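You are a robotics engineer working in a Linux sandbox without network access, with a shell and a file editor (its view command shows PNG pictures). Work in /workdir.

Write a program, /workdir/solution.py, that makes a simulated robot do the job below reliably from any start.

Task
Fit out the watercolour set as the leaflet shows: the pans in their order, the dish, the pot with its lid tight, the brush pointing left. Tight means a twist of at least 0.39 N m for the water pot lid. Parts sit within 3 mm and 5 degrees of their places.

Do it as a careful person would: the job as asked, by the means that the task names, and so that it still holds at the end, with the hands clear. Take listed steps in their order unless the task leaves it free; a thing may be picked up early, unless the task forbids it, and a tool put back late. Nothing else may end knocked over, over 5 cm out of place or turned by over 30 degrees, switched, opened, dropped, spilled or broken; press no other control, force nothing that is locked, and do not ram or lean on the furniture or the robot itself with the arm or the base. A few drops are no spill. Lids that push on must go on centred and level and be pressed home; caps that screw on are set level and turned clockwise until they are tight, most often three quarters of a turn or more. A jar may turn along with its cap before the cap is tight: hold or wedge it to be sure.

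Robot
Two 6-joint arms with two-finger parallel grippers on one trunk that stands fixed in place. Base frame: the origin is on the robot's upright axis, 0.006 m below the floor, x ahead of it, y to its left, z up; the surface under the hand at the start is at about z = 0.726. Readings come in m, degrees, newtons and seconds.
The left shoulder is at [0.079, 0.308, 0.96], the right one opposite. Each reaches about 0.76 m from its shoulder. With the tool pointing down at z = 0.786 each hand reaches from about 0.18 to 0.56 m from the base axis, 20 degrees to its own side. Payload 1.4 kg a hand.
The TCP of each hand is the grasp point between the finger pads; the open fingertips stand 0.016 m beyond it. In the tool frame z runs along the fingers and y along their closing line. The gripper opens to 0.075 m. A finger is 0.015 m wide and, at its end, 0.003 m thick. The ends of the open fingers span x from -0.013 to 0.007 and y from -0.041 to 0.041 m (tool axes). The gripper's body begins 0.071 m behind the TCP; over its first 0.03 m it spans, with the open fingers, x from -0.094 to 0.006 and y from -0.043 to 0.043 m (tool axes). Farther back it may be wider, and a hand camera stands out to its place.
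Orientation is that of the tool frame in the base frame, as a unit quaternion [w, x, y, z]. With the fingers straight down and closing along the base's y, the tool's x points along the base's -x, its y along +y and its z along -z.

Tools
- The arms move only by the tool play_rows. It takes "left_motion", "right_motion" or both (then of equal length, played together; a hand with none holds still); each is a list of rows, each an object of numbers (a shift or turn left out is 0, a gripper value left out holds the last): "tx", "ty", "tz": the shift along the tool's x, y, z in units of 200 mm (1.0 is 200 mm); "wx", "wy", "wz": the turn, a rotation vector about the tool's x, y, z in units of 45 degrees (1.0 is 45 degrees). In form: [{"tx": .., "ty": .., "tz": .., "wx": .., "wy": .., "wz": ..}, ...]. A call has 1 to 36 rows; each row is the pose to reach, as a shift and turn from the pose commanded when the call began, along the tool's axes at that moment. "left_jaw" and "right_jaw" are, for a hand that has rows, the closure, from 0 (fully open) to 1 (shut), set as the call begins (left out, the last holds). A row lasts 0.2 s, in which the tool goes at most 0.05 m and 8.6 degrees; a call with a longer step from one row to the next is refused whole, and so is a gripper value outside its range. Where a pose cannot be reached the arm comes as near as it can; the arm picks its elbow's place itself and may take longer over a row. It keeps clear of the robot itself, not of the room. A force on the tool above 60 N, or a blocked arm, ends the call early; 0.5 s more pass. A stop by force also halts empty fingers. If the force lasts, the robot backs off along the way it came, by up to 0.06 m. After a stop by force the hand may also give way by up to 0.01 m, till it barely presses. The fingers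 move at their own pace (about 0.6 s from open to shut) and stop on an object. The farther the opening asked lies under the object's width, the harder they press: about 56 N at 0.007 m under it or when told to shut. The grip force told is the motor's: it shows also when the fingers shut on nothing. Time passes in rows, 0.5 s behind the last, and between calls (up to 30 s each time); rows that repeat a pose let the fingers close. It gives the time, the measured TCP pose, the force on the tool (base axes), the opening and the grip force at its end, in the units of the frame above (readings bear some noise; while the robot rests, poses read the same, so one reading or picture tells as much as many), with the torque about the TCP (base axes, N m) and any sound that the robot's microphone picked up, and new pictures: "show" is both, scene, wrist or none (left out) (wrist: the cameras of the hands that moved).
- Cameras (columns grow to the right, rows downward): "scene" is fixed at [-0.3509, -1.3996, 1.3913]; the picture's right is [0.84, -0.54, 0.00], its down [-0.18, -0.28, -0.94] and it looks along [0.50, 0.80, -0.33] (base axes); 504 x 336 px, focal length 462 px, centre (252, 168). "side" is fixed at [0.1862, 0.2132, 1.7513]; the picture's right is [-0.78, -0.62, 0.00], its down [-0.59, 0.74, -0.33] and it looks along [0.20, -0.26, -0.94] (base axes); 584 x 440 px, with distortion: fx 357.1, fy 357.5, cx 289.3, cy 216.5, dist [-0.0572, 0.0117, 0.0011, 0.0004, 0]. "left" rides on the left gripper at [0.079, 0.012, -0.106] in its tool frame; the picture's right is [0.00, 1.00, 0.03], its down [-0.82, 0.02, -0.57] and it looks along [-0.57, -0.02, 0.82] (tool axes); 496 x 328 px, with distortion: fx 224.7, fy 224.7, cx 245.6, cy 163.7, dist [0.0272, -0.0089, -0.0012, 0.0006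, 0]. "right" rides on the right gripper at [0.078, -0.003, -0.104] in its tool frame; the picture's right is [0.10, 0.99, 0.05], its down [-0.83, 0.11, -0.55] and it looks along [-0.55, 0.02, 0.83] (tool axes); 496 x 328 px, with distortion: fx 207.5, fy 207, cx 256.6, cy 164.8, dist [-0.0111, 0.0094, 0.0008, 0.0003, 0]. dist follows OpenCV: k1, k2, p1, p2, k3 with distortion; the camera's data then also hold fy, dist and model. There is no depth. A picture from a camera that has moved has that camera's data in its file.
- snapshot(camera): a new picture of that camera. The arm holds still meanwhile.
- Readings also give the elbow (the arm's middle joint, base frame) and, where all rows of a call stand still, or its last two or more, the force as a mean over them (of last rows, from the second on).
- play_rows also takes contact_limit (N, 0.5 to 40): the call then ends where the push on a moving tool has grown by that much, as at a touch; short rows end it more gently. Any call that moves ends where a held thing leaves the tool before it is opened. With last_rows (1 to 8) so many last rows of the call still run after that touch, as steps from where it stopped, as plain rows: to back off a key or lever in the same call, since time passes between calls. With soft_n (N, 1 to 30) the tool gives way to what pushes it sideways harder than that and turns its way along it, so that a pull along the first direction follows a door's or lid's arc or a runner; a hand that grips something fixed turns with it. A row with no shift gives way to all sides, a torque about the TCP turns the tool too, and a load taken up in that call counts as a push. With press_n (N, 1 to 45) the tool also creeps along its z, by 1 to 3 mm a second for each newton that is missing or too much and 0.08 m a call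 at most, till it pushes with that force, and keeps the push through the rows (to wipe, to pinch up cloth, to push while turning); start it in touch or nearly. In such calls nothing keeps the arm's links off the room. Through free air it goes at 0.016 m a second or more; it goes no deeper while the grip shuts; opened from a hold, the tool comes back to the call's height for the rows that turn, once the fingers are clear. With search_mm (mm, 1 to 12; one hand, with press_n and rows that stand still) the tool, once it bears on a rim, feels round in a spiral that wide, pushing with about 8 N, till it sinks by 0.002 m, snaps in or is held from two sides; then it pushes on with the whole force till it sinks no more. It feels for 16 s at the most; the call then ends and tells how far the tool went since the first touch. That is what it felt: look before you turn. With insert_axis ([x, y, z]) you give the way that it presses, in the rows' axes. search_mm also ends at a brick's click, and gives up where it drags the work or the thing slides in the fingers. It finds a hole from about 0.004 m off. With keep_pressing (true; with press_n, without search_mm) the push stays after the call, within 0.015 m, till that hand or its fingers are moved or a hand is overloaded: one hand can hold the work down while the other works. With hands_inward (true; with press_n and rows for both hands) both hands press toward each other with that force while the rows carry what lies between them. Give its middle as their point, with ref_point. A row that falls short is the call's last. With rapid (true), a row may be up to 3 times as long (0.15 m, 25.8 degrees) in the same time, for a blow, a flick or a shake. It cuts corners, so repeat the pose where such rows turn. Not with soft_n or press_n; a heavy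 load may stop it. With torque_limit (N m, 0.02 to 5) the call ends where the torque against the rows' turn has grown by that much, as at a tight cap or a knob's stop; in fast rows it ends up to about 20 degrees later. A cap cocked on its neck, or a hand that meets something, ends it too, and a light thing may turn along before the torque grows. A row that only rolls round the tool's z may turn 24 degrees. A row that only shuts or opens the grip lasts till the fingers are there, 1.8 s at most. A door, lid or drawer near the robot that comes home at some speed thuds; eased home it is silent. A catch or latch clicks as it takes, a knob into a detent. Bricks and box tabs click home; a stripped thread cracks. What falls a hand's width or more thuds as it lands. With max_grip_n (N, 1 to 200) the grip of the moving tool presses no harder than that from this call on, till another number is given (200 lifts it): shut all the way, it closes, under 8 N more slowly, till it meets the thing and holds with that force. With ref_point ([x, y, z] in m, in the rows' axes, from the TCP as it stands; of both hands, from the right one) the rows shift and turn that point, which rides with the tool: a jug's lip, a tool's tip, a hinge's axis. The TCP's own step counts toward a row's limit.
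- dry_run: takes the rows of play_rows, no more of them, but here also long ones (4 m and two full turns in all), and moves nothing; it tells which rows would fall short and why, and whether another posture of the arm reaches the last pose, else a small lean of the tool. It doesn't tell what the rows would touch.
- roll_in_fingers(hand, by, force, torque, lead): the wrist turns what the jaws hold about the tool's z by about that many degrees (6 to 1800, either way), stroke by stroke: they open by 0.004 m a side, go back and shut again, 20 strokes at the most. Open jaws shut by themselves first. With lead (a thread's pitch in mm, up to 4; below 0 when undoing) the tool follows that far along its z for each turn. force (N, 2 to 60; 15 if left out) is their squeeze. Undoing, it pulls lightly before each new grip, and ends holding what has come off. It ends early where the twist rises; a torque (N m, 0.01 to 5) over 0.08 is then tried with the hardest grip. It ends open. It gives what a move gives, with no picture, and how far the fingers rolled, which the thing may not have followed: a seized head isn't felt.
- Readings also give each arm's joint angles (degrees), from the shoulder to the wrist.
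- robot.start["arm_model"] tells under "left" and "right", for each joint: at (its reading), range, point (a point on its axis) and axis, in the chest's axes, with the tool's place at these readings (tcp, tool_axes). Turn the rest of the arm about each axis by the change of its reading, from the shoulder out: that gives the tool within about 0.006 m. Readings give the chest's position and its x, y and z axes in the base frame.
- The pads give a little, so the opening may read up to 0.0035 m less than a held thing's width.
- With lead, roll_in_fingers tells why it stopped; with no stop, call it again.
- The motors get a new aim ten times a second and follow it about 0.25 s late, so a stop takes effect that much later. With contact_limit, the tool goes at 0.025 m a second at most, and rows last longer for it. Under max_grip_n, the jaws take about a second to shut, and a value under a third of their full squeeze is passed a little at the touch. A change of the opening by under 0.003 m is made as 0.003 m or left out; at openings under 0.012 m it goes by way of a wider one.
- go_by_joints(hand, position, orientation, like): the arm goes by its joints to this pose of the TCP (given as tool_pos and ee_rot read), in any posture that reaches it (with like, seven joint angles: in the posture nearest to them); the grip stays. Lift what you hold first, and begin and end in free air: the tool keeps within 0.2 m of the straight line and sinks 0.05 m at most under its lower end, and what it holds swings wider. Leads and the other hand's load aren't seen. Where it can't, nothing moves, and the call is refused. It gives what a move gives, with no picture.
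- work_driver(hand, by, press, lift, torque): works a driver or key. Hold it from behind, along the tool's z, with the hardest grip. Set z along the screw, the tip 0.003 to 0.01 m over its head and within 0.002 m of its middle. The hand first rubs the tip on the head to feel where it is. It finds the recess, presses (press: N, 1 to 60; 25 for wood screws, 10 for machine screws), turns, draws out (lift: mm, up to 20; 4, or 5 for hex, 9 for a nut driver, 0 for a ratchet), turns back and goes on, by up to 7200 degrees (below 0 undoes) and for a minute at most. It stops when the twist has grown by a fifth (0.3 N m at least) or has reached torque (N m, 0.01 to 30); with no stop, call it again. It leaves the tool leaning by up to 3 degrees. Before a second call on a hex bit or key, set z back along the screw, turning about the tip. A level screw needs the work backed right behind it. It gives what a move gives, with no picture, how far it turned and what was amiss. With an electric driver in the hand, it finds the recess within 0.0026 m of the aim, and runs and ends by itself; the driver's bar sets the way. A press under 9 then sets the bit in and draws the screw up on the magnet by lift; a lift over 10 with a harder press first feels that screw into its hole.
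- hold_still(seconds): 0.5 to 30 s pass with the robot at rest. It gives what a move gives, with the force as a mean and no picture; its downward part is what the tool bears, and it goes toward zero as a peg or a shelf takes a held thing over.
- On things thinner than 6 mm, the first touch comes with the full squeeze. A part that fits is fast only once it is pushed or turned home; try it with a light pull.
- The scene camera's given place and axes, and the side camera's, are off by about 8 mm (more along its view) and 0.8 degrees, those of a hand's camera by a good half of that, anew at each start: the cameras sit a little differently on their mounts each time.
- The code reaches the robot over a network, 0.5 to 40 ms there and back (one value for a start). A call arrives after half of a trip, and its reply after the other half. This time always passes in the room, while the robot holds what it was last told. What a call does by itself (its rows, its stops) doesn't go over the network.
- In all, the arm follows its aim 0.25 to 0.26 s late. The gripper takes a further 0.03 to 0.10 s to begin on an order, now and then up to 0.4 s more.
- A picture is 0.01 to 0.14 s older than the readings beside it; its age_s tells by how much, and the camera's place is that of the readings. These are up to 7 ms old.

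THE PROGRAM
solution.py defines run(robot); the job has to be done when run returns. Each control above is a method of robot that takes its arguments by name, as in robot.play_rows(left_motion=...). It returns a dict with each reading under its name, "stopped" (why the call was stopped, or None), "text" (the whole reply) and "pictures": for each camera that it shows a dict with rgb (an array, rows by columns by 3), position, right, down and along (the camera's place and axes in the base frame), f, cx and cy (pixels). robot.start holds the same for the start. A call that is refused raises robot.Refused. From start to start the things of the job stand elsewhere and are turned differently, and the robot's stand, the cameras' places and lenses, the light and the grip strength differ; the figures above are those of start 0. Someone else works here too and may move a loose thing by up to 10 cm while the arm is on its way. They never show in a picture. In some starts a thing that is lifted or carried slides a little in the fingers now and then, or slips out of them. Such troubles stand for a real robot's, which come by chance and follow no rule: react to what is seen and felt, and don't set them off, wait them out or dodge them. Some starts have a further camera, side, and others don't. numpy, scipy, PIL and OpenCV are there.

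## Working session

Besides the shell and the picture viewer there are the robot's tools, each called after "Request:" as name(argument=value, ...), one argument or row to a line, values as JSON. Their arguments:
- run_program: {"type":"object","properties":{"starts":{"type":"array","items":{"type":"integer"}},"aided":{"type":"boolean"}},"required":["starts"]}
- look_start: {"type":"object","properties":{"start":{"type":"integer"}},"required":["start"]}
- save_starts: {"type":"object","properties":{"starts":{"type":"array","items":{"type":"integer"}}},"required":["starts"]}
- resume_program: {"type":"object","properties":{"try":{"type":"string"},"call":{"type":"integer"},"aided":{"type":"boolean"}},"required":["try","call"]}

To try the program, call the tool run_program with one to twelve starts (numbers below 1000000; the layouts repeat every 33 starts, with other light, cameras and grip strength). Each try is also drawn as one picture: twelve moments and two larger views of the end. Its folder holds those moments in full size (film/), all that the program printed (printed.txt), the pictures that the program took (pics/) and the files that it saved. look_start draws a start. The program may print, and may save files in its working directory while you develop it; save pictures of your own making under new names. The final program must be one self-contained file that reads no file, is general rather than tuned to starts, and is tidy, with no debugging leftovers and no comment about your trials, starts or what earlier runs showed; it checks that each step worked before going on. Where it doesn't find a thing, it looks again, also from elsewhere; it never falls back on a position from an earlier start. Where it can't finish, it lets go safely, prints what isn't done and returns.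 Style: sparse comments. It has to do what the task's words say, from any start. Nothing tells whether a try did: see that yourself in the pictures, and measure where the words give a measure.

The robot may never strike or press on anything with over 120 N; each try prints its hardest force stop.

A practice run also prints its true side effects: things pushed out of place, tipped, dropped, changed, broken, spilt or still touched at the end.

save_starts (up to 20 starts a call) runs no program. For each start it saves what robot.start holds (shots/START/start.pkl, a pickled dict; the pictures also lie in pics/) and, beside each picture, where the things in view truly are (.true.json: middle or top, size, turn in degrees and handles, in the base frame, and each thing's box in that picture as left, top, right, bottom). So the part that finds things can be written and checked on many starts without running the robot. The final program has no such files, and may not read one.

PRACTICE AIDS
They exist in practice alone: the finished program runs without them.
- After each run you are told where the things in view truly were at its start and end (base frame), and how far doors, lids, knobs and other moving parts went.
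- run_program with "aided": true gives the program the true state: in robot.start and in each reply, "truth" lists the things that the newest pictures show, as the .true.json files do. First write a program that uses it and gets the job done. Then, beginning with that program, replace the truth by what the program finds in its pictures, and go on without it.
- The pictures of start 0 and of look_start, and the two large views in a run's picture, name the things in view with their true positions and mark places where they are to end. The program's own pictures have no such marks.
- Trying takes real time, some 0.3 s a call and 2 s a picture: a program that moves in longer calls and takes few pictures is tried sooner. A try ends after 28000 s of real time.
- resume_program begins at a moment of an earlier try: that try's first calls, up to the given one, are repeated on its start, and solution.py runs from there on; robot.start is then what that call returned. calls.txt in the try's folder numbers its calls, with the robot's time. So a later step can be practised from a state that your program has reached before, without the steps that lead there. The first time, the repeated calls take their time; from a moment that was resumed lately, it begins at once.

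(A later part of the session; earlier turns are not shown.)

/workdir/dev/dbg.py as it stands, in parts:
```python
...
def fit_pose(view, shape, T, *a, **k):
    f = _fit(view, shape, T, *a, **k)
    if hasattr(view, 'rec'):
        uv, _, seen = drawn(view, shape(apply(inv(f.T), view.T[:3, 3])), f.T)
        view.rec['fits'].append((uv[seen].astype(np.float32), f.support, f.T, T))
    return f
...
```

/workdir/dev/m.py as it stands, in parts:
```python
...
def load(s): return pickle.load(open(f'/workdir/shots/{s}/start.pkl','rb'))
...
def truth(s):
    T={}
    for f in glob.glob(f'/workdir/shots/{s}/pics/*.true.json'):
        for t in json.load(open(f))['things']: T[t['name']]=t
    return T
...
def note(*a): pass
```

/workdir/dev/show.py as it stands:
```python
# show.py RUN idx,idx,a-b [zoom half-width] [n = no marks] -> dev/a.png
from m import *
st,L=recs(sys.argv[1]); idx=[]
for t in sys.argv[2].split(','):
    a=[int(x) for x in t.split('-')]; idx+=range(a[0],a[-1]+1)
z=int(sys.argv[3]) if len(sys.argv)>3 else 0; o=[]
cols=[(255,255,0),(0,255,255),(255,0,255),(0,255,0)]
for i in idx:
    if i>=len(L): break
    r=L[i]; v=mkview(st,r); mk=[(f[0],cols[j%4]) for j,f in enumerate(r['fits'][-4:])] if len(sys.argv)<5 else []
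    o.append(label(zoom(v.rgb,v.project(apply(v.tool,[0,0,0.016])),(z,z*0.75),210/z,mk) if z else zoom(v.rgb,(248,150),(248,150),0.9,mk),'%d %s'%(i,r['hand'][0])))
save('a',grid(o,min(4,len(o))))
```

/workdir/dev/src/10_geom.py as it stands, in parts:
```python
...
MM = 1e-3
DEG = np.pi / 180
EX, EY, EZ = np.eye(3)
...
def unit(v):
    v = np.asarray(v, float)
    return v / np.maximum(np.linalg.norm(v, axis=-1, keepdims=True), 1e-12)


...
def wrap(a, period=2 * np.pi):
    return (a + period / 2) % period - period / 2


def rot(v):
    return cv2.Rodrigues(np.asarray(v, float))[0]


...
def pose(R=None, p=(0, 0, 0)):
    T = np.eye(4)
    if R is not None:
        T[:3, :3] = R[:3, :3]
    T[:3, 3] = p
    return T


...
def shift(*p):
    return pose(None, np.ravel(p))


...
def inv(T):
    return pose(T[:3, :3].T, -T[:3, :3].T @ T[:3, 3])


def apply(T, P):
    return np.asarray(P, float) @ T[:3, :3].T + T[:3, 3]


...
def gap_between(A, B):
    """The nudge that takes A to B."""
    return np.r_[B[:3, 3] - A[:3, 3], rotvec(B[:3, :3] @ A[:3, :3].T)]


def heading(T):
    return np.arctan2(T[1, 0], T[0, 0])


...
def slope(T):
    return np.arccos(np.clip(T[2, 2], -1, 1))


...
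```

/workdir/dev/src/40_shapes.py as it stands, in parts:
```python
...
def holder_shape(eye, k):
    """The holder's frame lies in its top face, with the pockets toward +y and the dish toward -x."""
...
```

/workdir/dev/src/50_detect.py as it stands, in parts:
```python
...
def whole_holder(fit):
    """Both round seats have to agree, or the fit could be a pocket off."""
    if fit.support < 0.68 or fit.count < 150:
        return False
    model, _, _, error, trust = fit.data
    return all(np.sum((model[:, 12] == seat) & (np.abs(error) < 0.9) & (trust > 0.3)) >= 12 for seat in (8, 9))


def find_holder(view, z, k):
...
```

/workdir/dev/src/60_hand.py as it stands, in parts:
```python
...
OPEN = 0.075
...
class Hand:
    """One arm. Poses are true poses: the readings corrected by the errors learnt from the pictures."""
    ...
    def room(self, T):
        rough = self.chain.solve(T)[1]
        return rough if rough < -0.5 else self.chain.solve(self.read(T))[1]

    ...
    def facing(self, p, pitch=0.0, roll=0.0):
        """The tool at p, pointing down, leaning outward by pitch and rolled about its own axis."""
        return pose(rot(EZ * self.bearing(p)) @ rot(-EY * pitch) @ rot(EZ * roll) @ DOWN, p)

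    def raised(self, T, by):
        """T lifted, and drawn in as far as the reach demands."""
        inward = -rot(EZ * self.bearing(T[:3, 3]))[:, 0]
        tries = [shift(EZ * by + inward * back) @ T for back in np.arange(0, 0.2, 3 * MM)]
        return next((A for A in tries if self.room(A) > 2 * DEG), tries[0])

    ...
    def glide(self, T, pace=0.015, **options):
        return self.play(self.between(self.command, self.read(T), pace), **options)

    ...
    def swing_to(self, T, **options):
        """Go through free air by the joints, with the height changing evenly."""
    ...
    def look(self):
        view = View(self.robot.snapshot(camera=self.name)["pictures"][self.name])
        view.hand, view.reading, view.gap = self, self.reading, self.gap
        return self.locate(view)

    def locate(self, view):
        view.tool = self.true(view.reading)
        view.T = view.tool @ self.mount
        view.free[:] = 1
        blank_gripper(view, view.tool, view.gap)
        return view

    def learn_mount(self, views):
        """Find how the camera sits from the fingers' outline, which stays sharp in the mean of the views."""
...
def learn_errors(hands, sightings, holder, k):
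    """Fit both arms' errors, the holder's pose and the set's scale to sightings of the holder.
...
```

```bash
cd /workdir/runs/008_start41; grep -E " (at|down|turn|roll|free|gripped|CALL|hold) " notes.txt | sed -e "s/('holder[^)]*)//" | cut -c1-330 | tail -62
```

```text
#28 gripped F [0.3, 0.6, 0.8] [0.02, 0.07, 0.05] gap 42.2 lag [-0.01 0.4 0.05 0.18 -0.04 0.17] call 74 [, ('er pot', [0.351, -0.38, 0.761], -59.0, 0), ('ot lid', [0.457, -0.344, 0.742], 60.0, 0)]
#29 hold 0.695 [ 0.02 0.14 0.12 -0.05 -0.05 0. ]
#33 at [ 0.2 1.12 1.99 -0. -0.15 0.56]
#33 down F [-2.4, -1.3, 1.5] [-0.03, 0.07, -0.01] gap 42.2 lag [ 1.46 0.31 -0.5 0.13 -0.26 -0.13] call 92 [, ('er pot', [0.35, -0.124, 0.782], -12.0, 1), ('ot lid', [0.457, -0.344, 0.742], 60.0, 0)]
#34 at [ 0.25 0.66 0.52 -0.16 -0.15 0.46]
#34 down F [-1.2, -0.9, 1.1] [-0.01, 0.09, -0.01] gap 42.2 lag [ 1.36 1.12 -1.62 0.29 -0.26 0.03] call 94 [, ('er pot', [0.35, -0.125, 0.78], -12.0, 1), ('ot lid', [0.457, -0.344, 0.742], 60.0, 0)]
#35 at [ 0.05 0.06 -1.31 -0.4 -0.08 0.45]
#35 down F [-2.7, -1.3, 5.6] [0.06, 0.08, 0.0] gap 42.2 lag [ 1.66 1.73 -2.75 0.54 -0.34 0.02] call 96 [, ('er pot', [0.35, -0.125, 0.779], -12.0, 1), ('ot lid', [0.457, -0.344, 0.742], 60.0, 0)]
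#36 at [ 0.06 0.06 -1.3 -0.4 -0.08 0.49]
#36 down F [-2.6, -1.2, 12.6] [0.3, 0.04, 0.05] gap 42.2 lag [ 1.76 2.04 -5.17 0.54 -0.34 0.02] call 98 [, ('er pot', [0.35, -0.125, 0.779], -12.0, 1), ('ot lid', [0.457, -0.344, 0.742], 60.0, 0)]
#37 at [-0.06 -0.76 -1.96 -0.73 -0.08 0.52]
#37 down F [-1.1, -1.0, 14.5] [0.3, 0.02, 0.07] gap 42.5 lag [ 1.96 3.15 -7.09 0.86 -0.34 0.01] call 100 [, ('er pot', [0.35, -0.126, 0.778], -12.0, 2), ('ot lid', [0.457, -0.344, 0.742], 60.0, 0)]
#38 at [-0.33 -1.54 -2.63 -1.05 -0.25 0.62]
#38 down F [-2.8, -0.2, 19.2] [0.3, -0.29, 0.13] gap 42.2 lag [ 1.97 4.45 -9.01 1.18 -0.18 0.01] call 102 [, ('er pot', [0.35, -0.127, 0.777], -12.0, 3), ('ot lid', [0.457, -0.344, 0.742], 60.0, 0)]
#39 at [-1.2 -4.4 -7.08 -1.93 -0.03 0.55]
#39 down F [-0.8, 4.3, 18.0] [0.01, 0.03, 0.0] gap 42.5 lag [ 3.07 6.86 -6.24 2.07 -0.42 -0.01] call 104 [, ('er pot', [0.349, -0.129, 0.771], -12.0, 9), ('ot lid', [0.457, -0.344, 0.742], 60.0, 0)]
#40 at [-1.4 -4.22 -9.03 -1.93 -0.02 0.64]
#40 down F [-2.1, -0.1, 18.2] [-0.15, 0.03, 0.03] gap 42.2 lag [ 2.97 7.17 -8.56 2.07 -0.42 -0.01] call 106 [, ('er pot', [0.349, -0.129, 0.771], -12.0, 8), ('ot lid', [0.457, -0.344, 0.742], 60.0, 0)]
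#41 free F [0.6, 1.7, -2.4] [0.05, -0.03, 0.03] gap 60.3 lag [-1.37 -1.6 2.83 -0.23 0.38 -0.16] call 109 [, ('er pot', [0.349, -0.126, 0.768], -12.0, 0), ('ot lid', [0.457, -0.344, 0.742], 60.0, 0)]
#46 gripped F [-1.8, -0.1, -0.5] [-0.05, 0.07, -0.03] gap 43.7 lag [ 0.43 0.84 -0.24 0.26 -0.05 0.34] call 123 [, ('er pot', [0.349, -0.126, 0.768], -12.0, 0), ('ot lid', [0.457, -0.344, 0.742], 60.0, 0)]
#47 hold 0.818 [-0.62 0.11 0.85 0.06 0.1 -0. ]
#51 at [-1.19 -0.77 2.88 -0.09 -0.06 0.03]
#51 down F [3.4, 0.6, 0.1] [0.0, 0.06, 0.03] gap 43.7 lag [ 0.93 0.81 -0.52 -0.1 -0.03 -0.38] call 142 [, ('er pot', [0.349, -0.126, 0.768], -12.0, 0), ('ot lid', [0.348, -0.128, 0.809], 98.0, 0)]
#52 at [-0.32 -0.12 1.97 -0.01 -0.14 0.01]
#52 down F [-0.6, -0.9, 1.4] [-0.02, 0.04, 0.05] gap 43.7 lag [-0.36 0.32 -1.94 -0.18 0.06 -0.29] call 144 [, ('er pot', [0.349, -0.126, 0.768], -12.0, 0), ('ot lid', [0.349, -0.127, 0.807], 98.0, 1)]
#53 at [ 0.26 0.33 -1.14 -0.01 -0.15 0.13]
#53 down F [0.2, 0.6, 2.0] [-0.04, 0.02, 0.06] gap 43.7 lag [-0.46 -0.07 -1.86 -0.19 0.06 -0.46] call 146 [, ('er pot', [0.349, -0.126, 0.768], -12.0, 0), ('ot lid', [0.35, -0.127, 0.805], 98.0, 1)]
#54 at [-0.57 -0.28 -3.96 -0.01 -0.15 0.12]
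#54 down F [-0.5, -0.1, 2.3] [0.0, 0.07, 0.05] gap 43.7 lag [ 0.25 0.34 -2.08 -0.19 0.06 -0.46] call 148 [, ('er pot', [0.349, -0.126, 0.768], -12.0, 0), ('ot lid', [0.349, -0.127, 0.802], 98.0, 1)]
#55 at [-0.9 -0.53 -5.63 -0.01 -0.15 0.16]
#55 down F [-0.7, -0.8, 5.1] [-0.02, 0.05, 0.07] gap 43.7 lag [ 0.35 0.75 -3.5 -0.19 0.06 -0.46] call 150 [, ('er pot', [0.349, -0.126, 0.768], -12.0, 0), ('ot lid', [0.349, -0.128, 0.8], 98.0, 0)]
#56 at [ -1.33 -1.77 -5.84 -0.53 0.01 -11.36]
#56 turn F [-3.0, -1.7, 4.9] [0.06, 0.04, 0.06] gap 43.7 lag [ 0.68 1.94 -3.37 0.25 -0.11 -1.94] call 152 [, ('er pot', [0.35, -0.126, 0.768], -15.0, 0), ('ot lid', [0.347, -0.128, 0.8], 86.0, 1)]
#57 at [ -2.45 -1.26 -5.71 -0.53 0.2 -24.44]
#57 turn F [-2.9, -2.2, 6.8] [0.14, -0.04, 0.06] gap 43.7 lag [ 1.93 1.3 -3.63 0.2 -0.31 -1.86] call 154 [, ('er pot', [0.35, -0.126, 0.768], -15.0, 0), ('ot lid', [0.347, -0.127, 0.8], 73.0, 0)]
#58 at [ -2.24 -0.85 -6.04 -0.39 0.24 -37.58]
#58 turn F [-4.7, -1.7, 6.5] [0.1, -0.07, 0.06] gap 43.7 lag [ 1.67 0.56 -3.42 0.01 -0.3 -1.71] call 156 [, ('er pot', [0.35, -0.126, 0.768], -16.0, 0), ('ot lid', [0.347, -0.127, 0.8], 60.0, 0)]
#59 at [ -2.55 -0.83 -6.09 -0.25 0.15 -50.34]
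#59 turn F [-3.8, -1.1, 6.0] [0.04, -0.06, 0.07] gap 43.7 lag [ 1.82 0.35 -3.44 -0.11 -0.13 -1.96] call 158 [, ('er pot', [0.35, -0.126, 0.768], -17.0, 0), ('ot lid', [0.347, -0.127, 0.8], 47.0, 0)]
#60 at [ -1.9 -0.47 -6.15 -0.35 0.15 -63.59]
#60 turn F [-2.7, -1.2, 6.4] [0.02, -0.07, 0.08] gap 43.7 lag [ 0.99 -0.17 -3.5 -0.02 -0.16 -1.71] call 160 [, ('er pot', [0.35, -0.126, 0.768], -17.0, 0), ('ot lid', [0.348, -0.127, 0.8], 34.0, 0)]
#61 at [ -1.28 0.22 -5.95 -0.04 0.44 -76.5 ]
#61 turn F [3.7, 2.6, 8.5] [-0.02, -0.2, 0.13] gap 43.7 lag [ 0.15 -0.79 -3.82 -0.43 -0.15 -1.78] call 162 [, ('er pot', [0.35, -0.126, 0.768], -18.0, 1), ('ot lid', [0.349, -0.126, 0.8], 21.0, 1)]
#62 at [ -1.24 0.05 -5.99 0.22 -0.04 -89.6 ]
#62 turn F [4.3, 1.6, 10.1] [-0.21, -0.1, 0.12] gap 43.7 lag [-0.14 -0.34 -3.82 -0.27 0.38 -1.7 ] call 164 [, ('er pot', [0.35, -0.127, 0.769], -20.0, 1), ('ot lid', [0.349, -0.126, 0.8], 8.0, 1)]
#63 at [ -1.42 0.01 -11.13 -0.24 0.03 -103.38]
#63 turn F [3.3, 2.2, -2.9] [0.02, 0.05, 0.07] gap 43.7 lag [-0.06 0.03 1.21 0.02 0.03 -0.92] call 166 [, ('er pot', [0.349, -0.127, 0.769], -24.0, 0), ('ot lid', [0.349, -0.127, 0.793], -6.0, 0)]
#64 at [ -1.35 -0.16 -11.39 -0.38 0.13 -115.72]
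#64 turn F [4.6, 1.2, -1.4] [-0.06, 0.05, 0.06] gap 43.7 lag [-0.02 0.5 1.35 0. -0.09 -1.57] call 168 [, ('er pot', [0.349, -0.127, 0.768], -36.0, 0), ('ot lid', [0.349, -0.127, 0.793], -18.0, 0)]
#65 at [ -1.66 0.44 -11.36 -0.42 0.18 -128.64]
#65 turn F [4.2, 2.1, -0.6] [-0.01, 0.01, 0.07] gap 43.7 lag [ 0.54 0.17 1.2 -0.02 -0.13 -1.66] call 170 [, ('er pot', [0.349, -0.127, 0.768], -49.0, 0), ('ot lid', [0.348, -0.127, 0.793], -31.0, 0)]
#66 at [ -0.71 0.39 -11.41 -0.27 0.06 -141.38]
#66 turn F [4.7, 1.7, -1.8] [-0.01, -0.02, 0.04] gap 43.7 lag [-0.18 0.32 1.15 0.03 0.02 -1.92] call 172 [, ('er pot', [0.349, -0.127, 0.769], -62.0, 0), ('ot lid', [0.349, -0.127, 0.793], -44.0, 0)]
#67 at [ -0.42 0.61 -11.36 -0.2 0.1 -155.09]
#67 turn F [4.9, 2.3, -2.5] [0.02, 0.02, 0.0] gap 43.7 lag [-0.15 0.33 1.01 0.03 0.04 -1.2 ] call 174 [, ('er pot', [0.349, -0.127, 0.769], -76.0, 0), ('ot lid', [0.349, -0.127, 0.793], -57.0, 0)]
#67 CALL 175 roll_in_fingers the arm has no room for the strokes fingers rolled: 3.0 | strokes: 3 | stopped: the arm has no room for the strokes
#68 roll F [4.0, 2.0, -1.1] [0.0, 0.01, 0.04] gap 44 lag [0. 0. 0. 0. 0. 0.] call 176 [, ('er pot', [0.35, -0.127, 0.769], -76.0, 0), ('ot lid', [0.35, -0.127, 0.793], -58.0, 0)]
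#68 CALL 177 roll_in_fingers the arm has no room for the strokes fingers rolled: 3.0 | strokes: 3 | stopped: the arm has no room for the strokes
#69 roll F [3.8, 2.1, 0.1] [0.01, 0.02, 0.05] gap 43.7 lag [0. 0. 0. 0. 0. 0.] call 178 [, ('er pot', [0.349, -0.128, 0.769], -78.0, 0), ('ot lid', [0.349, -0.128, 0.793], -60.0, 0)]
#70 free F [3.5, 0.5, -0.5] [0.0, -0.09, 0.07] gap 59.6 lag [-1.6 -4.23 -0.56 -0.14 0.54 0.5 ] call 181 [, ('er pot', [0.349, -0.128, 0.768], -78.0, 0), ('ot lid', [0.349, -0.128, 0.793], -60.0, 0)]
#70 CALL 182 play_rows None right hand out of reach, approached as far as the arm can: row 19 (row 19: the arm would meet the robot's body; short by 0.005 m and 9.0 degrees)
```

```bash
cd /workdir; cat > solution.py <<'EOF'
import numpy as np
def run(robot):
    out=[]
    print(list(robot.start.keys()))
    def st(tag,r):
        T={t['name']:t for t in r.get('truth',[])}
        g=lambda n:(T[n]['centre'],T[n]['yaw'],T[n]['tilt']) if n in T else None
        p,l=g('water pot'),g('water pot lid')
        extra=[x for x in r['text'].split('\n') if not x.startswith(('left','right_','time','chest','taken','right joints','truth'))]
        out.append(f"{tag} F{r['right_contact_force']} T{r['right_ft_torque']} pos{r['right_tool_pos']} q6 {r['right_joint angles'][-1]} pot{p[1:]} lid{l} rel {(l[1]-p[1])%360} H{g('walnut paint holder')[1:]} {r['stopped']} {extra}")
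    def P(tag,rows,**k):
        r=robot.play_rows(right_motion=rows,show='wrist',**k); st(tag,r); return r
    def roll(a,n): return [{'wz':a*(i+1)/n/45} for i in range(n)]
    for press in (10,20,20,30,30,45,45):
        P('open',[{}]*2,right_jaw=0.25)
        P('back',roll(-120,15))
        P('shut',[{}]*3,right_jaw=1)
        P('press%d'%press,[{}]*6,press_n=press,keep_pressing=True)
        for i in range(3): P('turn',roll(40,6),press_n=press,keep_pressing=(i<2))
    open('notes.txt','w').write('\n'.join(out)+'\n')
EOF
```

```text
(no output)
```

Request:
resume_program(
  try="008_start41",
  call=174,
  aided=true,
)

```text
start 41: the program ran to its end; ended at 239 s after 49 calls; force stops 1, the hardest at 69 N; side effects: paints pot is still touched; paints lid is still touched; paints holder is still touched; picture: runs/009_start41/film.png
truly, at the start (base frame, m): walnut paint holder middle [0.404, -0.146, 0.753], turned 178.0 degrees; yellow paint pan middle [0.421, 0.217, 0.743], turned 13.0 degrees; orange paint pan middle [0.385, 0.166, 0.743], turned -84.0 degrees; red paint pan middle [0.491, 0.237, 0.743], turned -61.0 degrees; purple paint pan middle [0.487, 0.151, 0.743], turned 79.0 degrees; blue paint pan middle [0.566, 0.104, 0.743], turned 68.0 degrees; green paint pan middle [0.375, 0.065, 0.743], turned 57.0 degrees; brown paint pan middle [0.469, 0.103, 0.743], turned 59.0 degrees; black paint pan middle [0.57, 0.17, 0.743], turned 73.0 degrees; mixing dish middle [0.385, -0.308, 0.744], turned -127.0 degrees; water pot middle [0.35, -0.38, 0.76], turned -59.0 degrees; red paint brush middle [0.583, -0.322, 0.751], turned -91.0 degrees; water pot lid middle [0.457, -0.344, 0.742], turned 60.0 degrees; watercolour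 work board middle [0.483, -0.086, 0.738], turned -91.0 degrees; small blue t-shirt middle [0.541, -0.56, 0.761], its own corners (two of the hem, then the upper outer ends) [[0.473, -0.555, 0.728], [0.529, -0.559, 0.728], [0.565, -0.656, 0.727], [0.488, -0.475, 0.732]], the middle of its top edge [0.633, -0.571, 0.728], 21% lying open
truly, at the end (base frame, m): walnut paint holder middle [0.356, -0.131, 0.754], turned 175.0 degrees; yellow paint pan middle [0.422, 0.217, 0.743], turned 13.0 degrees; orange paint pan middle [0.385, 0.166, 0.743], turned -84.0 degrees; red paint pan middle [0.491, 0.237, 0.743], turned -61.0 degrees; purple paint pan middle [0.487, 0.151, 0.743], turned 79.0 degrees; blue paint pan middle [0.566, 0.104, 0.743], turned 68.0 degrees; green paint pan middle [0.362, 0.075, 0.743], turned 52.0 degrees; brown paint pan middle [0.469, 0.103, 0.743], turned 59.0 degrees; black paint pan middle [0.571, 0.17, 0.743], turned 73.0 degrees; mixing dish middle [0.385, -0.307, 0.744], turned -127.0 degrees; water pot middle [0.302, -0.109, 0.766], turned -76.0 degrees; red paint brush middle [0.583, -0.322, 0.751], turned -91.0 degrees; water pot lid middle [0.301, -0.109, 0.789], turned 60.0 degrees; watercolour work board middle [0.483, -0.085, 0.738], turned -91.0 degrees
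['stopped', 'text', 'time', 'left_tool_pos', 'left_ee_rot', 'left_contact_force', 'left_ft_torque', 'left_finger_gap', 'left_finger_force', 'left_joint angles', 'left_elbow', 'right_tool_pos', 'right_ee_rot', 'right_contact_force', 'right_ft_torque', 'right_finger_gap', 'right_finger_force', 'right_joint angles', 'right_elbow', 'chest position', 'chest axes', 'taken', 'truth', 'pictures', 'arm_model']
```

```bash
cd /workdir/runs/009_start41; grep -vE "^(open|back)" notes.txt | cut -c1-300
```

```text
shut F[4.6, 4.3, -0.3] T[-0.07, 0.01, -0.03] pos[0.3503, -0.1262, 0.8056] q6 -19.9 pot(-75.0, 0) lid([0.349, -0.128, 0.793], -56.0, 0) rel 19.0 H(178.0, 0) None []
press10 F[0.2, 0.1, 12.5] T[0.04, -0.09, 0.01] pos[0.3501, -0.1267, 0.804] q6 -19.9 pot(-75.0, 0) lid([0.349, -0.128, 0.793], -56.0, 0) rel 19.0 H(178.0, 0) None []
turn F[1.0, 0.5, 10.8] T[-0.19, -0.16, 0.12] pos[0.3518, -0.1283, 0.8046] q6 12.9 pot(-75.0, 1) lid([0.349, -0.128, 0.793], -93.0, 1) rel 342.0 H(178.0, 0) None []
turn F[4.2, -1.7, 12.3] T[-0.19, -0.15, 0.14] pos[0.3512, -0.1291, 0.8049] q6 49.1 pot(-75.0, 1) lid([0.349, -0.128, 0.792], -133.0, 1) rel 302.0 H(178.0, 0) None []
turn F[3.5, -2.4, 13.2] T[-0.26, 0.15, 0.1] pos[0.3493, -0.1303, 0.8042] q6 87.4 pot(-76.0, 1) lid([0.348, -0.127, 0.792], -174.0, 1) rel 262.0 H(178.0, 0) None []
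shut F[-3.3, -1.0, -0.2] T[-0.03, -0.03, -0.06] pos[0.3495, -0.127, 0.7999] q6 -20.0 pot(-74.0, 0) lid([0.35, -0.127, 0.793], -173.0, 0) rel 261.0 H(178.0, 0) None []
press20 F[2.2, 2.3, 22.3] T[0.09, -0.19, 0.02] pos[0.3478, -0.1281, 0.7959] q6 -20.0 pot(-74.0, 0) lid([0.35, -0.127, 0.792], -172.0, 0) rel 262.0 H(178.0, 0) None []
turn F[3.1, 0.6, 23.0] T[-0.24, -0.3, 0.17] pos[0.3482, -0.1293, 0.7963] q6 13.1 pot(-74.0, 0) lid([0.349, -0.127, 0.792], 150.0, 0) rel 224.0 H(178.0, 0) None []
turn F[3.0, -0.7, 22.1] T[-0.52, -0.21, 0.08] pos[0.3483, -0.1284, 0.7969] q6 49.2 pot(-74.0, 1) lid([0.349, -0.127, 0.791], 110.0, 1) rel 184.0 H(178.0, 0) None []
turn F[2.1, -2.2, 20.8] T[-0.52, -0.01, 0.08] pos[0.3483, -0.1282, 0.7968] q6 87.2 pot(-74.0, 1) lid([0.348, -0.127, 0.791], 70.0, 1) rel 144.0 H(178.0, 0) None []
shut F[1.8, -0.5, 0.2] T[0.02, -0.06, -0.08] pos[0.3491, -0.1259, 0.7882] q6 -20.0 pot(-61.0, 0) lid([0.349, -0.127, 0.791], 82.0, 0) rel 143.0 H(178.0, 0) None []
press20 F[1.6, 0.8, 22.0] T[0.18, -0.1, -0.03] pos[0.3486, -0.1265, 0.7858] q6 -20.1 pot(-61.0, 0) lid([0.349, -0.127, 0.791], 82.0, 0) rel 143.0 H(178.0, 0) None []
turn F[3.3, 0.3, 22.2] T[-0.1, -0.23, 0.23] pos[0.3493, -0.1286, 0.7863] q6 12.4 pot(-98.0, 0) lid([0.349, -0.128, 0.791], 46.0, 0) rel 144.0 H(178.0, 0) None []
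turn F[5.2, -1.1, 22.7] T[-0.53, 0.08, 0.22] pos[0.3484, -0.1299, 0.7863] q6 49.2 pot(-139.0, 0) lid([0.349, -0.128, 0.791], 5.0, 0) rel 144.0 H(178.0, 0) None []
turn F[2.5, -2.8, 23.0] T[-0.56, 0.13, 0.19] pos[0.3494, -0.1293, 0.7871] q6 87.1 pot(-179.0, 1) lid([0.349, -0.127, 0.791], -35.0, 1) rel 144.0 H(178.0, 0) None []
shut F[0.5, -0.4, 0.3] T[-0.04, -0.02, -0.04] pos[0.3496, -0.1264, 0.7794] q6 -19.8 pot(180.0, 0) lid([0.349, -0.128, 0.791], -37.0, 0) rel 143.0 H(178.0, 0) None []
press30 F[2.7, 1.9, 30.1] T[0.14, -0.05, 0.04] pos[0.3456, -0.1287, 0.7733] q6 -19.8 pot(180.0, 0) lid([0.349, -0.127, 0.791], -37.0, 0) rel 143.0 H(178.0, 0) None []
turn F[6.2, 3.0, 32.5] T[-0.6, 0.02, 0.31] pos[0.3471, -0.1312, 0.773] q6 12.2 pot(148.0, 0) lid([0.349, -0.128, 0.791], -73.0, 1) rel 139.0 H(178.0, 0) None []
turn F[5.6, -1.7, 33.3] T[-0.76, -0.05, 0.29] pos[0.3461, -0.1308, 0.7736] q6 48.4 pot(108.0, 1) lid([0.349, -0.128, 0.791], -114.0, 1) rel 138.0 H(178.0, 1) None []
turn F[2.4, -9.7, 33.6] T[0.28, -0.12, 0.32] pos[0.3439, -0.13, 0.7733] q6 85.4 pot(70.0, 1) lid([0.347, -0.126, 0.791], -153.0, 1) rel 137.0 H(178.0, 1) None []
shut F[1.5, -1.6, 14.2] T[0.01, 0.0, -0.21] pos[0.3298, -0.1437, 0.7724] q6 -18.9 pot(74.0, 2) lid([0.348, -0.123, 0.792], -149.0, 2) rel 137.0 H(178.0, 0) None []
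press30 F[-1.8, -1.5, 30.3] T[0.42, -0.53, -0.15] pos[0.329, -0.1443, 0.7705] q6 -19.0 pot(74.0, 2) lid([0.348, -0.123, 0.792], -149.0, 2) rel 137.0 H(178.0, 0) None []
turn F[-1.0, 3.0, 31.6] T[-0.46, -0.61, 0.65] pos[0.3243, -0.1355, 0.7719] q6 12.0 pot(40.0, 2) lid([0.351, -0.124, 0.792], 176.0, 2) rel 136.0 H(178.0, 0) None []
turn F[-1.1, 2.5, 30.9] T[-0.68, -0.68, 0.56] pos[0.3253, -0.1202, 0.7714] q6 47.8 pot(0.0, 3) lid([0.351, -0.126, 0.792], 137.0, 3) rel 137.0 H(178.0, 0) None []
turn F[-1.9, 3.2, 29.5] T[-1.05, -0.54, 0.36] pos[0.3368, -0.1085, 0.7689] q6 87.0 pot(-40.0, 3) lid([0.351, -0.127, 0.792], 96.0, 3) rel 136.0 H(178.0, 0) None []
shut F[-6.1, -2.6, 21.9] T[-0.17, -0.56, -0.1] pos[0.3137, -0.1521, 0.7716] q6 -18.0 pot(82.0, 4) lid([0.324, -0.138, 0.789], -140.0, 4) rel 138.0 H(-128.0, 4) None []
press45 F[-5.5, 1.0, 45.8] T[0.38, -1.51, 0.06] pos[0.3094, -0.155, 0.7666] q6 -18.0 pot(82.0, 4) lid([0.324, -0.138, 0.789], -140.0, 4) rel 138.0 H(-128.0, 4) None []
turn F[4.9, -0.2, 45.7] T[0.37, -0.89, 0.44] pos[0.3063, -0.1467, 0.7665] q6 11.7 pot(53.0, 4) lid([0.324, -0.139, 0.789], -179.0, 4) rel 128.0 H(-128.0, 4) None []
turn F[6.4, -6.7, 52.4] T[0.79, -0.9, 0.87] pos[0.3051, -0.1346, 0.7673] q6 42.2 pot(19.0, 6) lid([0.322, -0.137, 0.79], 146.0, 6) rel 127.0 H(-128.0, 4) None []
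turn F[2.5, -9.7, 57.7] T[-0.05, -1.37, 0.74] pos[0.3116, -0.1222, 0.7682] q6 79.9 pot(-19.0, 15) lid([0.322, -0.129, 0.793], 107.0, 15) rel 126.0 H(-128.0, 4) None []
shut F[4.4, -1.2, 4.9] T[-0.29, -0.23, -0.01] pos[0.2989, -0.1456, 0.7766] q6 -25.2 pot(29.0, 6) lid([0.316, -0.124, 0.79], 162.0, 6) rel 133.0 H(-128.0, 4) None ['stops so far: 1, the hardest at 69 N']
press45 F[4.3, -6.8, 43.8] T[0.88, -1.02, -0.15] pos[0.2937, -0.1492, 0.7696] q6 -25.2 pot(28.0, 6) lid([0.316, -0.124, 0.79], 163.0, 6) rel 135.0 H(-128.0, 4) None ['stops so far: 1, the hardest at 69 N']
turn F[8.4, -1.5, 47.4] T[0.52, -1.89, 0.35] pos[0.2844, -0.1373, 0.7708] q6 6.8 pot(-12.0, 4) lid([0.317, -0.126, 0.789], 123.0, 4) rel 135.0 H(-128.0, 4) None ['stops so far: 1, the hardest at 69 N']
turn F[2.6, 5.0, 45.5] T[-0.53, -2.97, 2.46] pos[0.2793, -0.1267, 0.7722] q6 32.1 pot(-39.0, 3) lid([0.312, -0.126, 0.789], 98.0, 3) rel 137.0 H(-149.0, 3) None ['stops so far: 1, the hardest at 69 N']
turn F[-4.9, 6.1, 40.2] T[-0.78, -3.07, 2.1] pos[0.2792, -0.0937, 0.7738] q6 68.7 pot(-76.0, 2) lid([0.301, -0.109, 0.789], 60.0, 2) rel 136.0 H(175.0, 3) None ['stops so far: 1, the hardest at 69 N']
```

```bash
cd /workdir/dev; python3 show.py 008_start41 0-11 0 n
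```

```text
(no output)
```

View /workdir/dev/a.png

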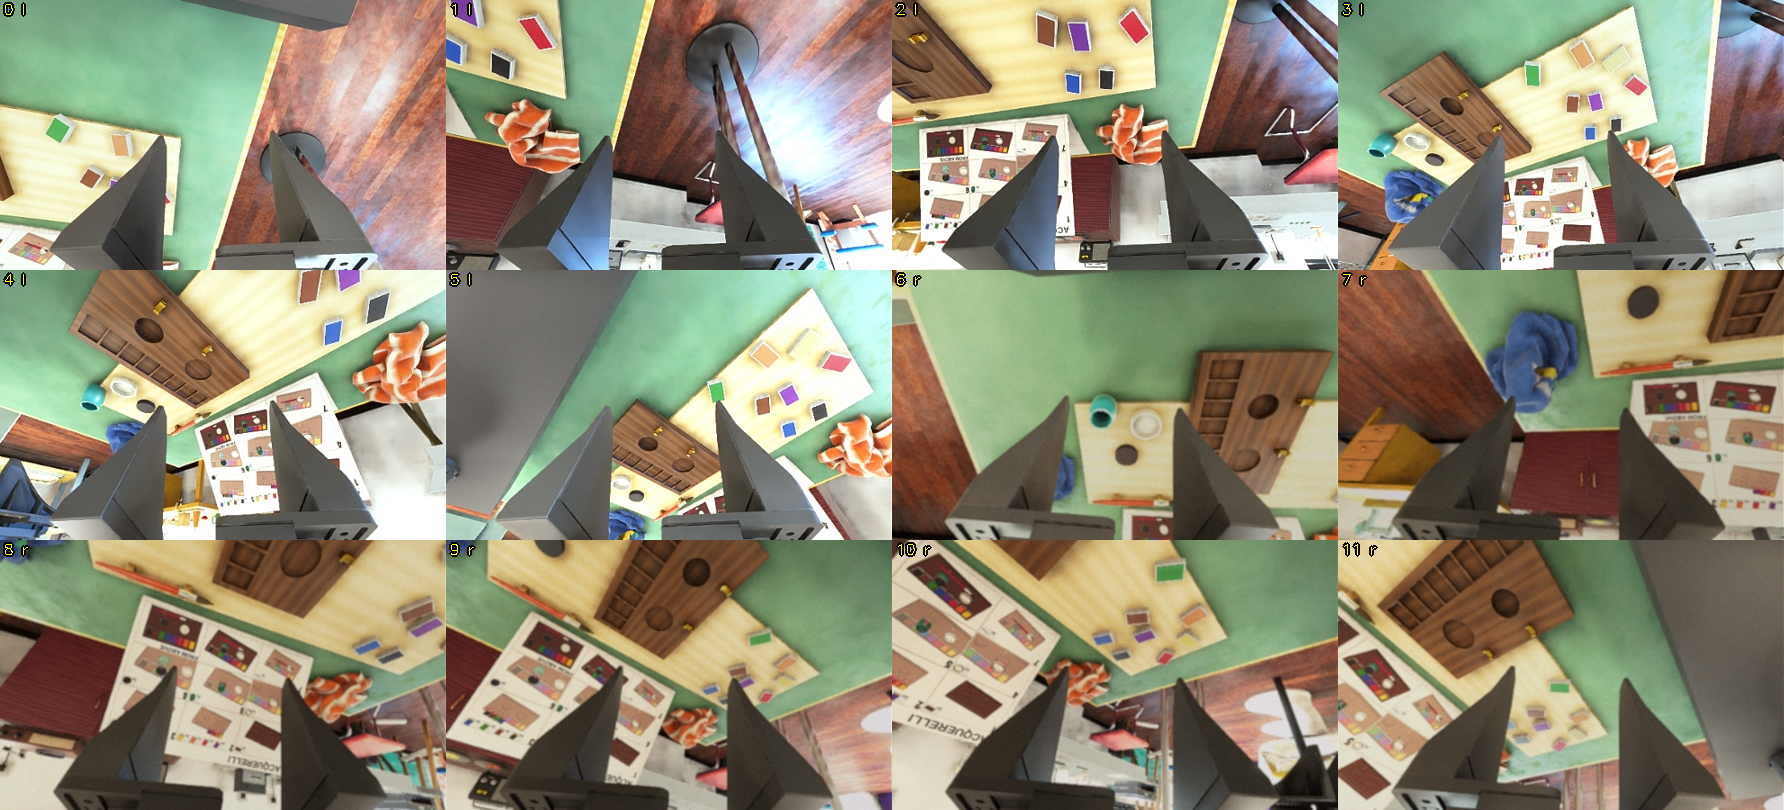

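```bash
cd /workdir/dev; cat > t.py <<'EOF'
from m import *
class R: start=load(0)
h=Hand(R,'left'); print(h.chain.limits.T/DEG, h.chain.points.round(3), h.chain.tool[:3,3], h.chain.wrist_in_tool)
for pitch in (-20,-10,0,10,20,30):
  print(pitch,end=': ')
  for z in (.75,.8,.85,.9,.95,1.0,1.05):
    ok=[r for r in np.arange(.05,.8,.01) if h.room(h.facing([.06+r,.3,z],pitch*DEG))>3*DEG]
    print(z,'%.2f-%.2f'%(ok[0],ok[-1]) if ok else None,end=' | ')
  print()
EOF
python3 t.py
```

```text
[[-148.  -88.    2.  -88.    2. -118.]
 [ 173.  118.  175.   88.  178.  118.]] [[0.06  0.3   0.919]
 [0.079 0.308 0.96 ]
 [0.104 0.318 1.222]
 [0.336 0.413 1.194]
 [0.372 0.428 1.12 ]
 [0.335 0.413 1.085]] [0.29  0.412 0.954] [-0.044 -0.    -0.166]
-20: 0.75 0.05-0.40 | 0.8 0.05-0.38 | 0.85 0.05-0.36 | 0.9 0.05-0.31 | 0.95 0.06-0.22 | 1.0 None | 1.05 None | 
-10: 0.75 0.05-0.44 | 0.8 0.05-0.44 | 0.85 0.05-0.41 | 0.9 0.05-0.38 | 0.95 0.05-0.32 | 1.0 None | 1.05 None | 
0: 0.75 0.07-0.48 | 0.8 0.05-0.48 | 0.85 0.05-0.46 | 0.9 0.05-0.44 | 0.95 0.05-0.40 | 1.0 0.13-0.33 | 1.05 None | 
10: 0.75 0.12-0.52 | 0.8 0.07-0.52 | 0.85 0.05-0.51 | 0.9 0.05-0.49 | 0.95 0.05-0.47 | 1.0 0.09-0.42 | 1.05 0.19-0.33 | 
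20: 0.75 0.16-0.57 | 0.8 0.12-0.56 | 0.85 0.05-0.55 | 0.9 0.05-0.53 | 0.95 0.05-0.51 | 1.0 0.08-0.48 | 1.05 0.13-0.44 | 
30: 0.75 0.20-0.61 | 0.8 0.18-0.60 | 0.85 0.08-0.59 | 0.9 0.05-0.58 | 0.95 0.05-0.56 | 1.0 0.07-0.53 | 1.05 0.10-0.49 | 
```

```bash
cd /workdir/dev; cat > exp2.py <<'EOF'
def aimed(hand, target, distance, roll, pitch):
    sight = unit([-0.3, 0, 0.95])
    for more in np.arange(0, 50, 5) * DEG:
        T = hand.facing(target, pitch + more, roll) @ shift(-hand.mount[:3, 3] - distance * sight)
        if hand.room(T) > 5 * DEG and T[2,3]>target[2]+0.06: return T
def polar(h, bearing, radial, z, pitch):
    return h.facing(np.r_[(h.chain.base + radial * rot(EZ * bearing * DEG * h.side)[:, 0])[:2], z], pitch * DEG)
def run(robot):
    hands = [Hand(robot, n) for n in ('left', 'right')]
    TT = {t['name']: t for t in robot.start['truth']}
    views = []; k = MM
    park = lambda h: h.swing_to(polar(h, 20, 0.24, 0.96, 0))
    for h in hands: park(h)
    for h in hands:
        vs = []
        for p in ((20, .34, .96, 0), (-15, .32, .98, 0), (-45, .36, .96, 0), (-50, .24, .98, 0), (-25, .17, .93, -12), (15, .17, .93, -12)):
            h.swing_to(polar(h, *p), opening=OPEN); vs.append(h.look())
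        note('mount', h.learn_mount(vs)); views += [h.locate(v) for v in vs]
    S = []
    def add(v, f): e = inv(f.T) @ v.T; S.append((v.hand, v.reading, pose(e, e[:3, 3] / k)))
    for v in views:
        f = find_holder(v, 0.75, k); note(f and f.support)
        if f: add(v, f); H = f.T
    H, k = learn_errors(hands, S, H, k); note(H[:3, 3] * 1000, heading(H) / DEG, slope(H) / DEG, k * 1e5)
    for h in hands:
        for dist, roll, pitch in ((0.33, 0, 0), (0.27, -55, 0), (0.22, -30, 10), (0.2, 0, 0), (0.22, 40, 15), (0.26, 70, 0)):
            T = aimed(h, H[:3, 3], dist, roll * DEG, pitch * DEG)
            if T is None: note('skip'); continue
            h.swing_to(T); v = h.look(); views.append(v)
            f = fit_pose(v, lambda e: holder_shape(e, k), H, U * [10, 10, 10, 3, 3, 3], search=0.012, reaches=(5, 4, 3, 2, 1.5))
            note(f.support, gap_between(H, f.T) / U)
            if not whole_holder(f): f = find_holder(v, H[2, 3], k)
            if f: add(v, f); H, k = learn_errors(hands, S, H, k)
        note(H[:3, 3] * 1000, heading(H) / DEG, slope(H) / DEG, k * 1e5)
        h.glide(h.raised(h.T, 0.04), 0.04)
        for p in ((-22, .21, .87, -8), (-22, .32, .87, 0), (-22, .44, .88, 0), (-12, .49, .9, 10), (14, .49, .9, 10), (20, .42, .9, 0), (20, .32, .88, 0), (20, .21, .87, -8)):
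            h.swing_to(polar(h, *p)); views.append(h.look())
        b = TT['watercolour work board']; B = pose(rot(EZ * (b['yaw'] + 90) * DEG), b['centre'])
        for tgt in ((0.19, -0.06, 0.06), (0.19, -0.06 + 0.12 * h.side, 0.06)):
            T = aimed(h, apply(B, tgt), 0.27, 0, 35 * DEG)
            if T is not None: h.swing_to(T); views.append(h.look())
        park(h)
    for v in views: v.hand.locate(v); v.rec.update(T=v.T, tool=v.tool, H=H, k=k, errors=v.hand.errors, mount=v.hand.mount)
    t = TT['walnut paint holder']
    note('RESULT', (H[:3, 3] - [*t['centre'][:2], t['centre'][2] + 3.7 * k]) * 1000, wrap(heading(H) - t['yaw'] * DEG) / DEG, slope(H) / DEG - t['tilt'], k * 1e5 - b['size'][0] / 0.00675)
EOF
cat src/*.py exp2.py dbg.py > ../solution.py
python3 -c "
from m import *
for s in range(20):
  T=truth(s); b=T['watercolour work board']; B=pose(rot(EZ*(b['yaw']+90)*DEG),b['centre'])
  print(s,[(n[-7:],(apply(inv(B),t['centre'])[:2]*1000).round().tolist(),t.get('yaw',b['yaw'])-b['yaw']) for n,t in T.items() if not any(w in n for w in ('pan','pot','dish','holder','board'))])
"
```

```text
0 [('t brush', [96.0, -217.0], 180.0), ('t-shirt', [76.0, -470.0], 0.0)]
1 [('t brush', [100.0, -221.0], 0.0), ('leaflet', [246.0, -76.0], 3.0)]
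2 [('t brush', [100.0, -226.0], 180.0), ('t-shirt', [76.0, -470.0], 0.0)]
3 [('t brush', [99.0, -220.0], 0.0), ('leaflet', [242.0, -45.0], -1.0), ('t-shirt', [78.0, -470.0], 0.0)]
4 [('t brush', [102.0, -227.0], 180.0), ('leaflet', [238.0, -111.0], -1.0)]
5 [('t brush', [98.0, -220.0], 180.0)]
6 [('t brush', [104.0, -234.0], 180.0)]
7 [('t brush', [105.0, -231.0], 0.0)]
8 [('t brush', [104.0, -234.0], 0.0), ('leaflet', [255.0, -71.0], -2.0)]
9 [('t brush', [99.0, -226.0], 180.0)]
10 [('t brush', [102.0, -234.0], 0.0)]
11 [('t brush', [100.0, -226.0], 180.0)]
12 [('t brush', [98.0, -223.0], 0.0), ('t-shirt', [73.0, -470.0], 0.0), ('leaflet', [247.0, -61.0], 0.0)]
13 [('t brush', [101.0, -231.0], 180.0), ('leaflet', [247.0, -61.0], 0.0)]
14 [('t brush', [102.0, -227.0], 0.0)]
15 [('t brush', [101.0, -231.0], 180.0)]
16 [('t brush', [97.0, -217.0], 0.0), ('leaflet', [232.0, -59.0], 1.0)]
17 [('t brush', [96.0, -219.0], 180.0)]
18 [('t brush', [96.0, -219.0], 0.0)]
19 [('t brush', [104.0, -234.0], 180.0), ('t-shirt', [76.0, -470.0], 0.0)]
```

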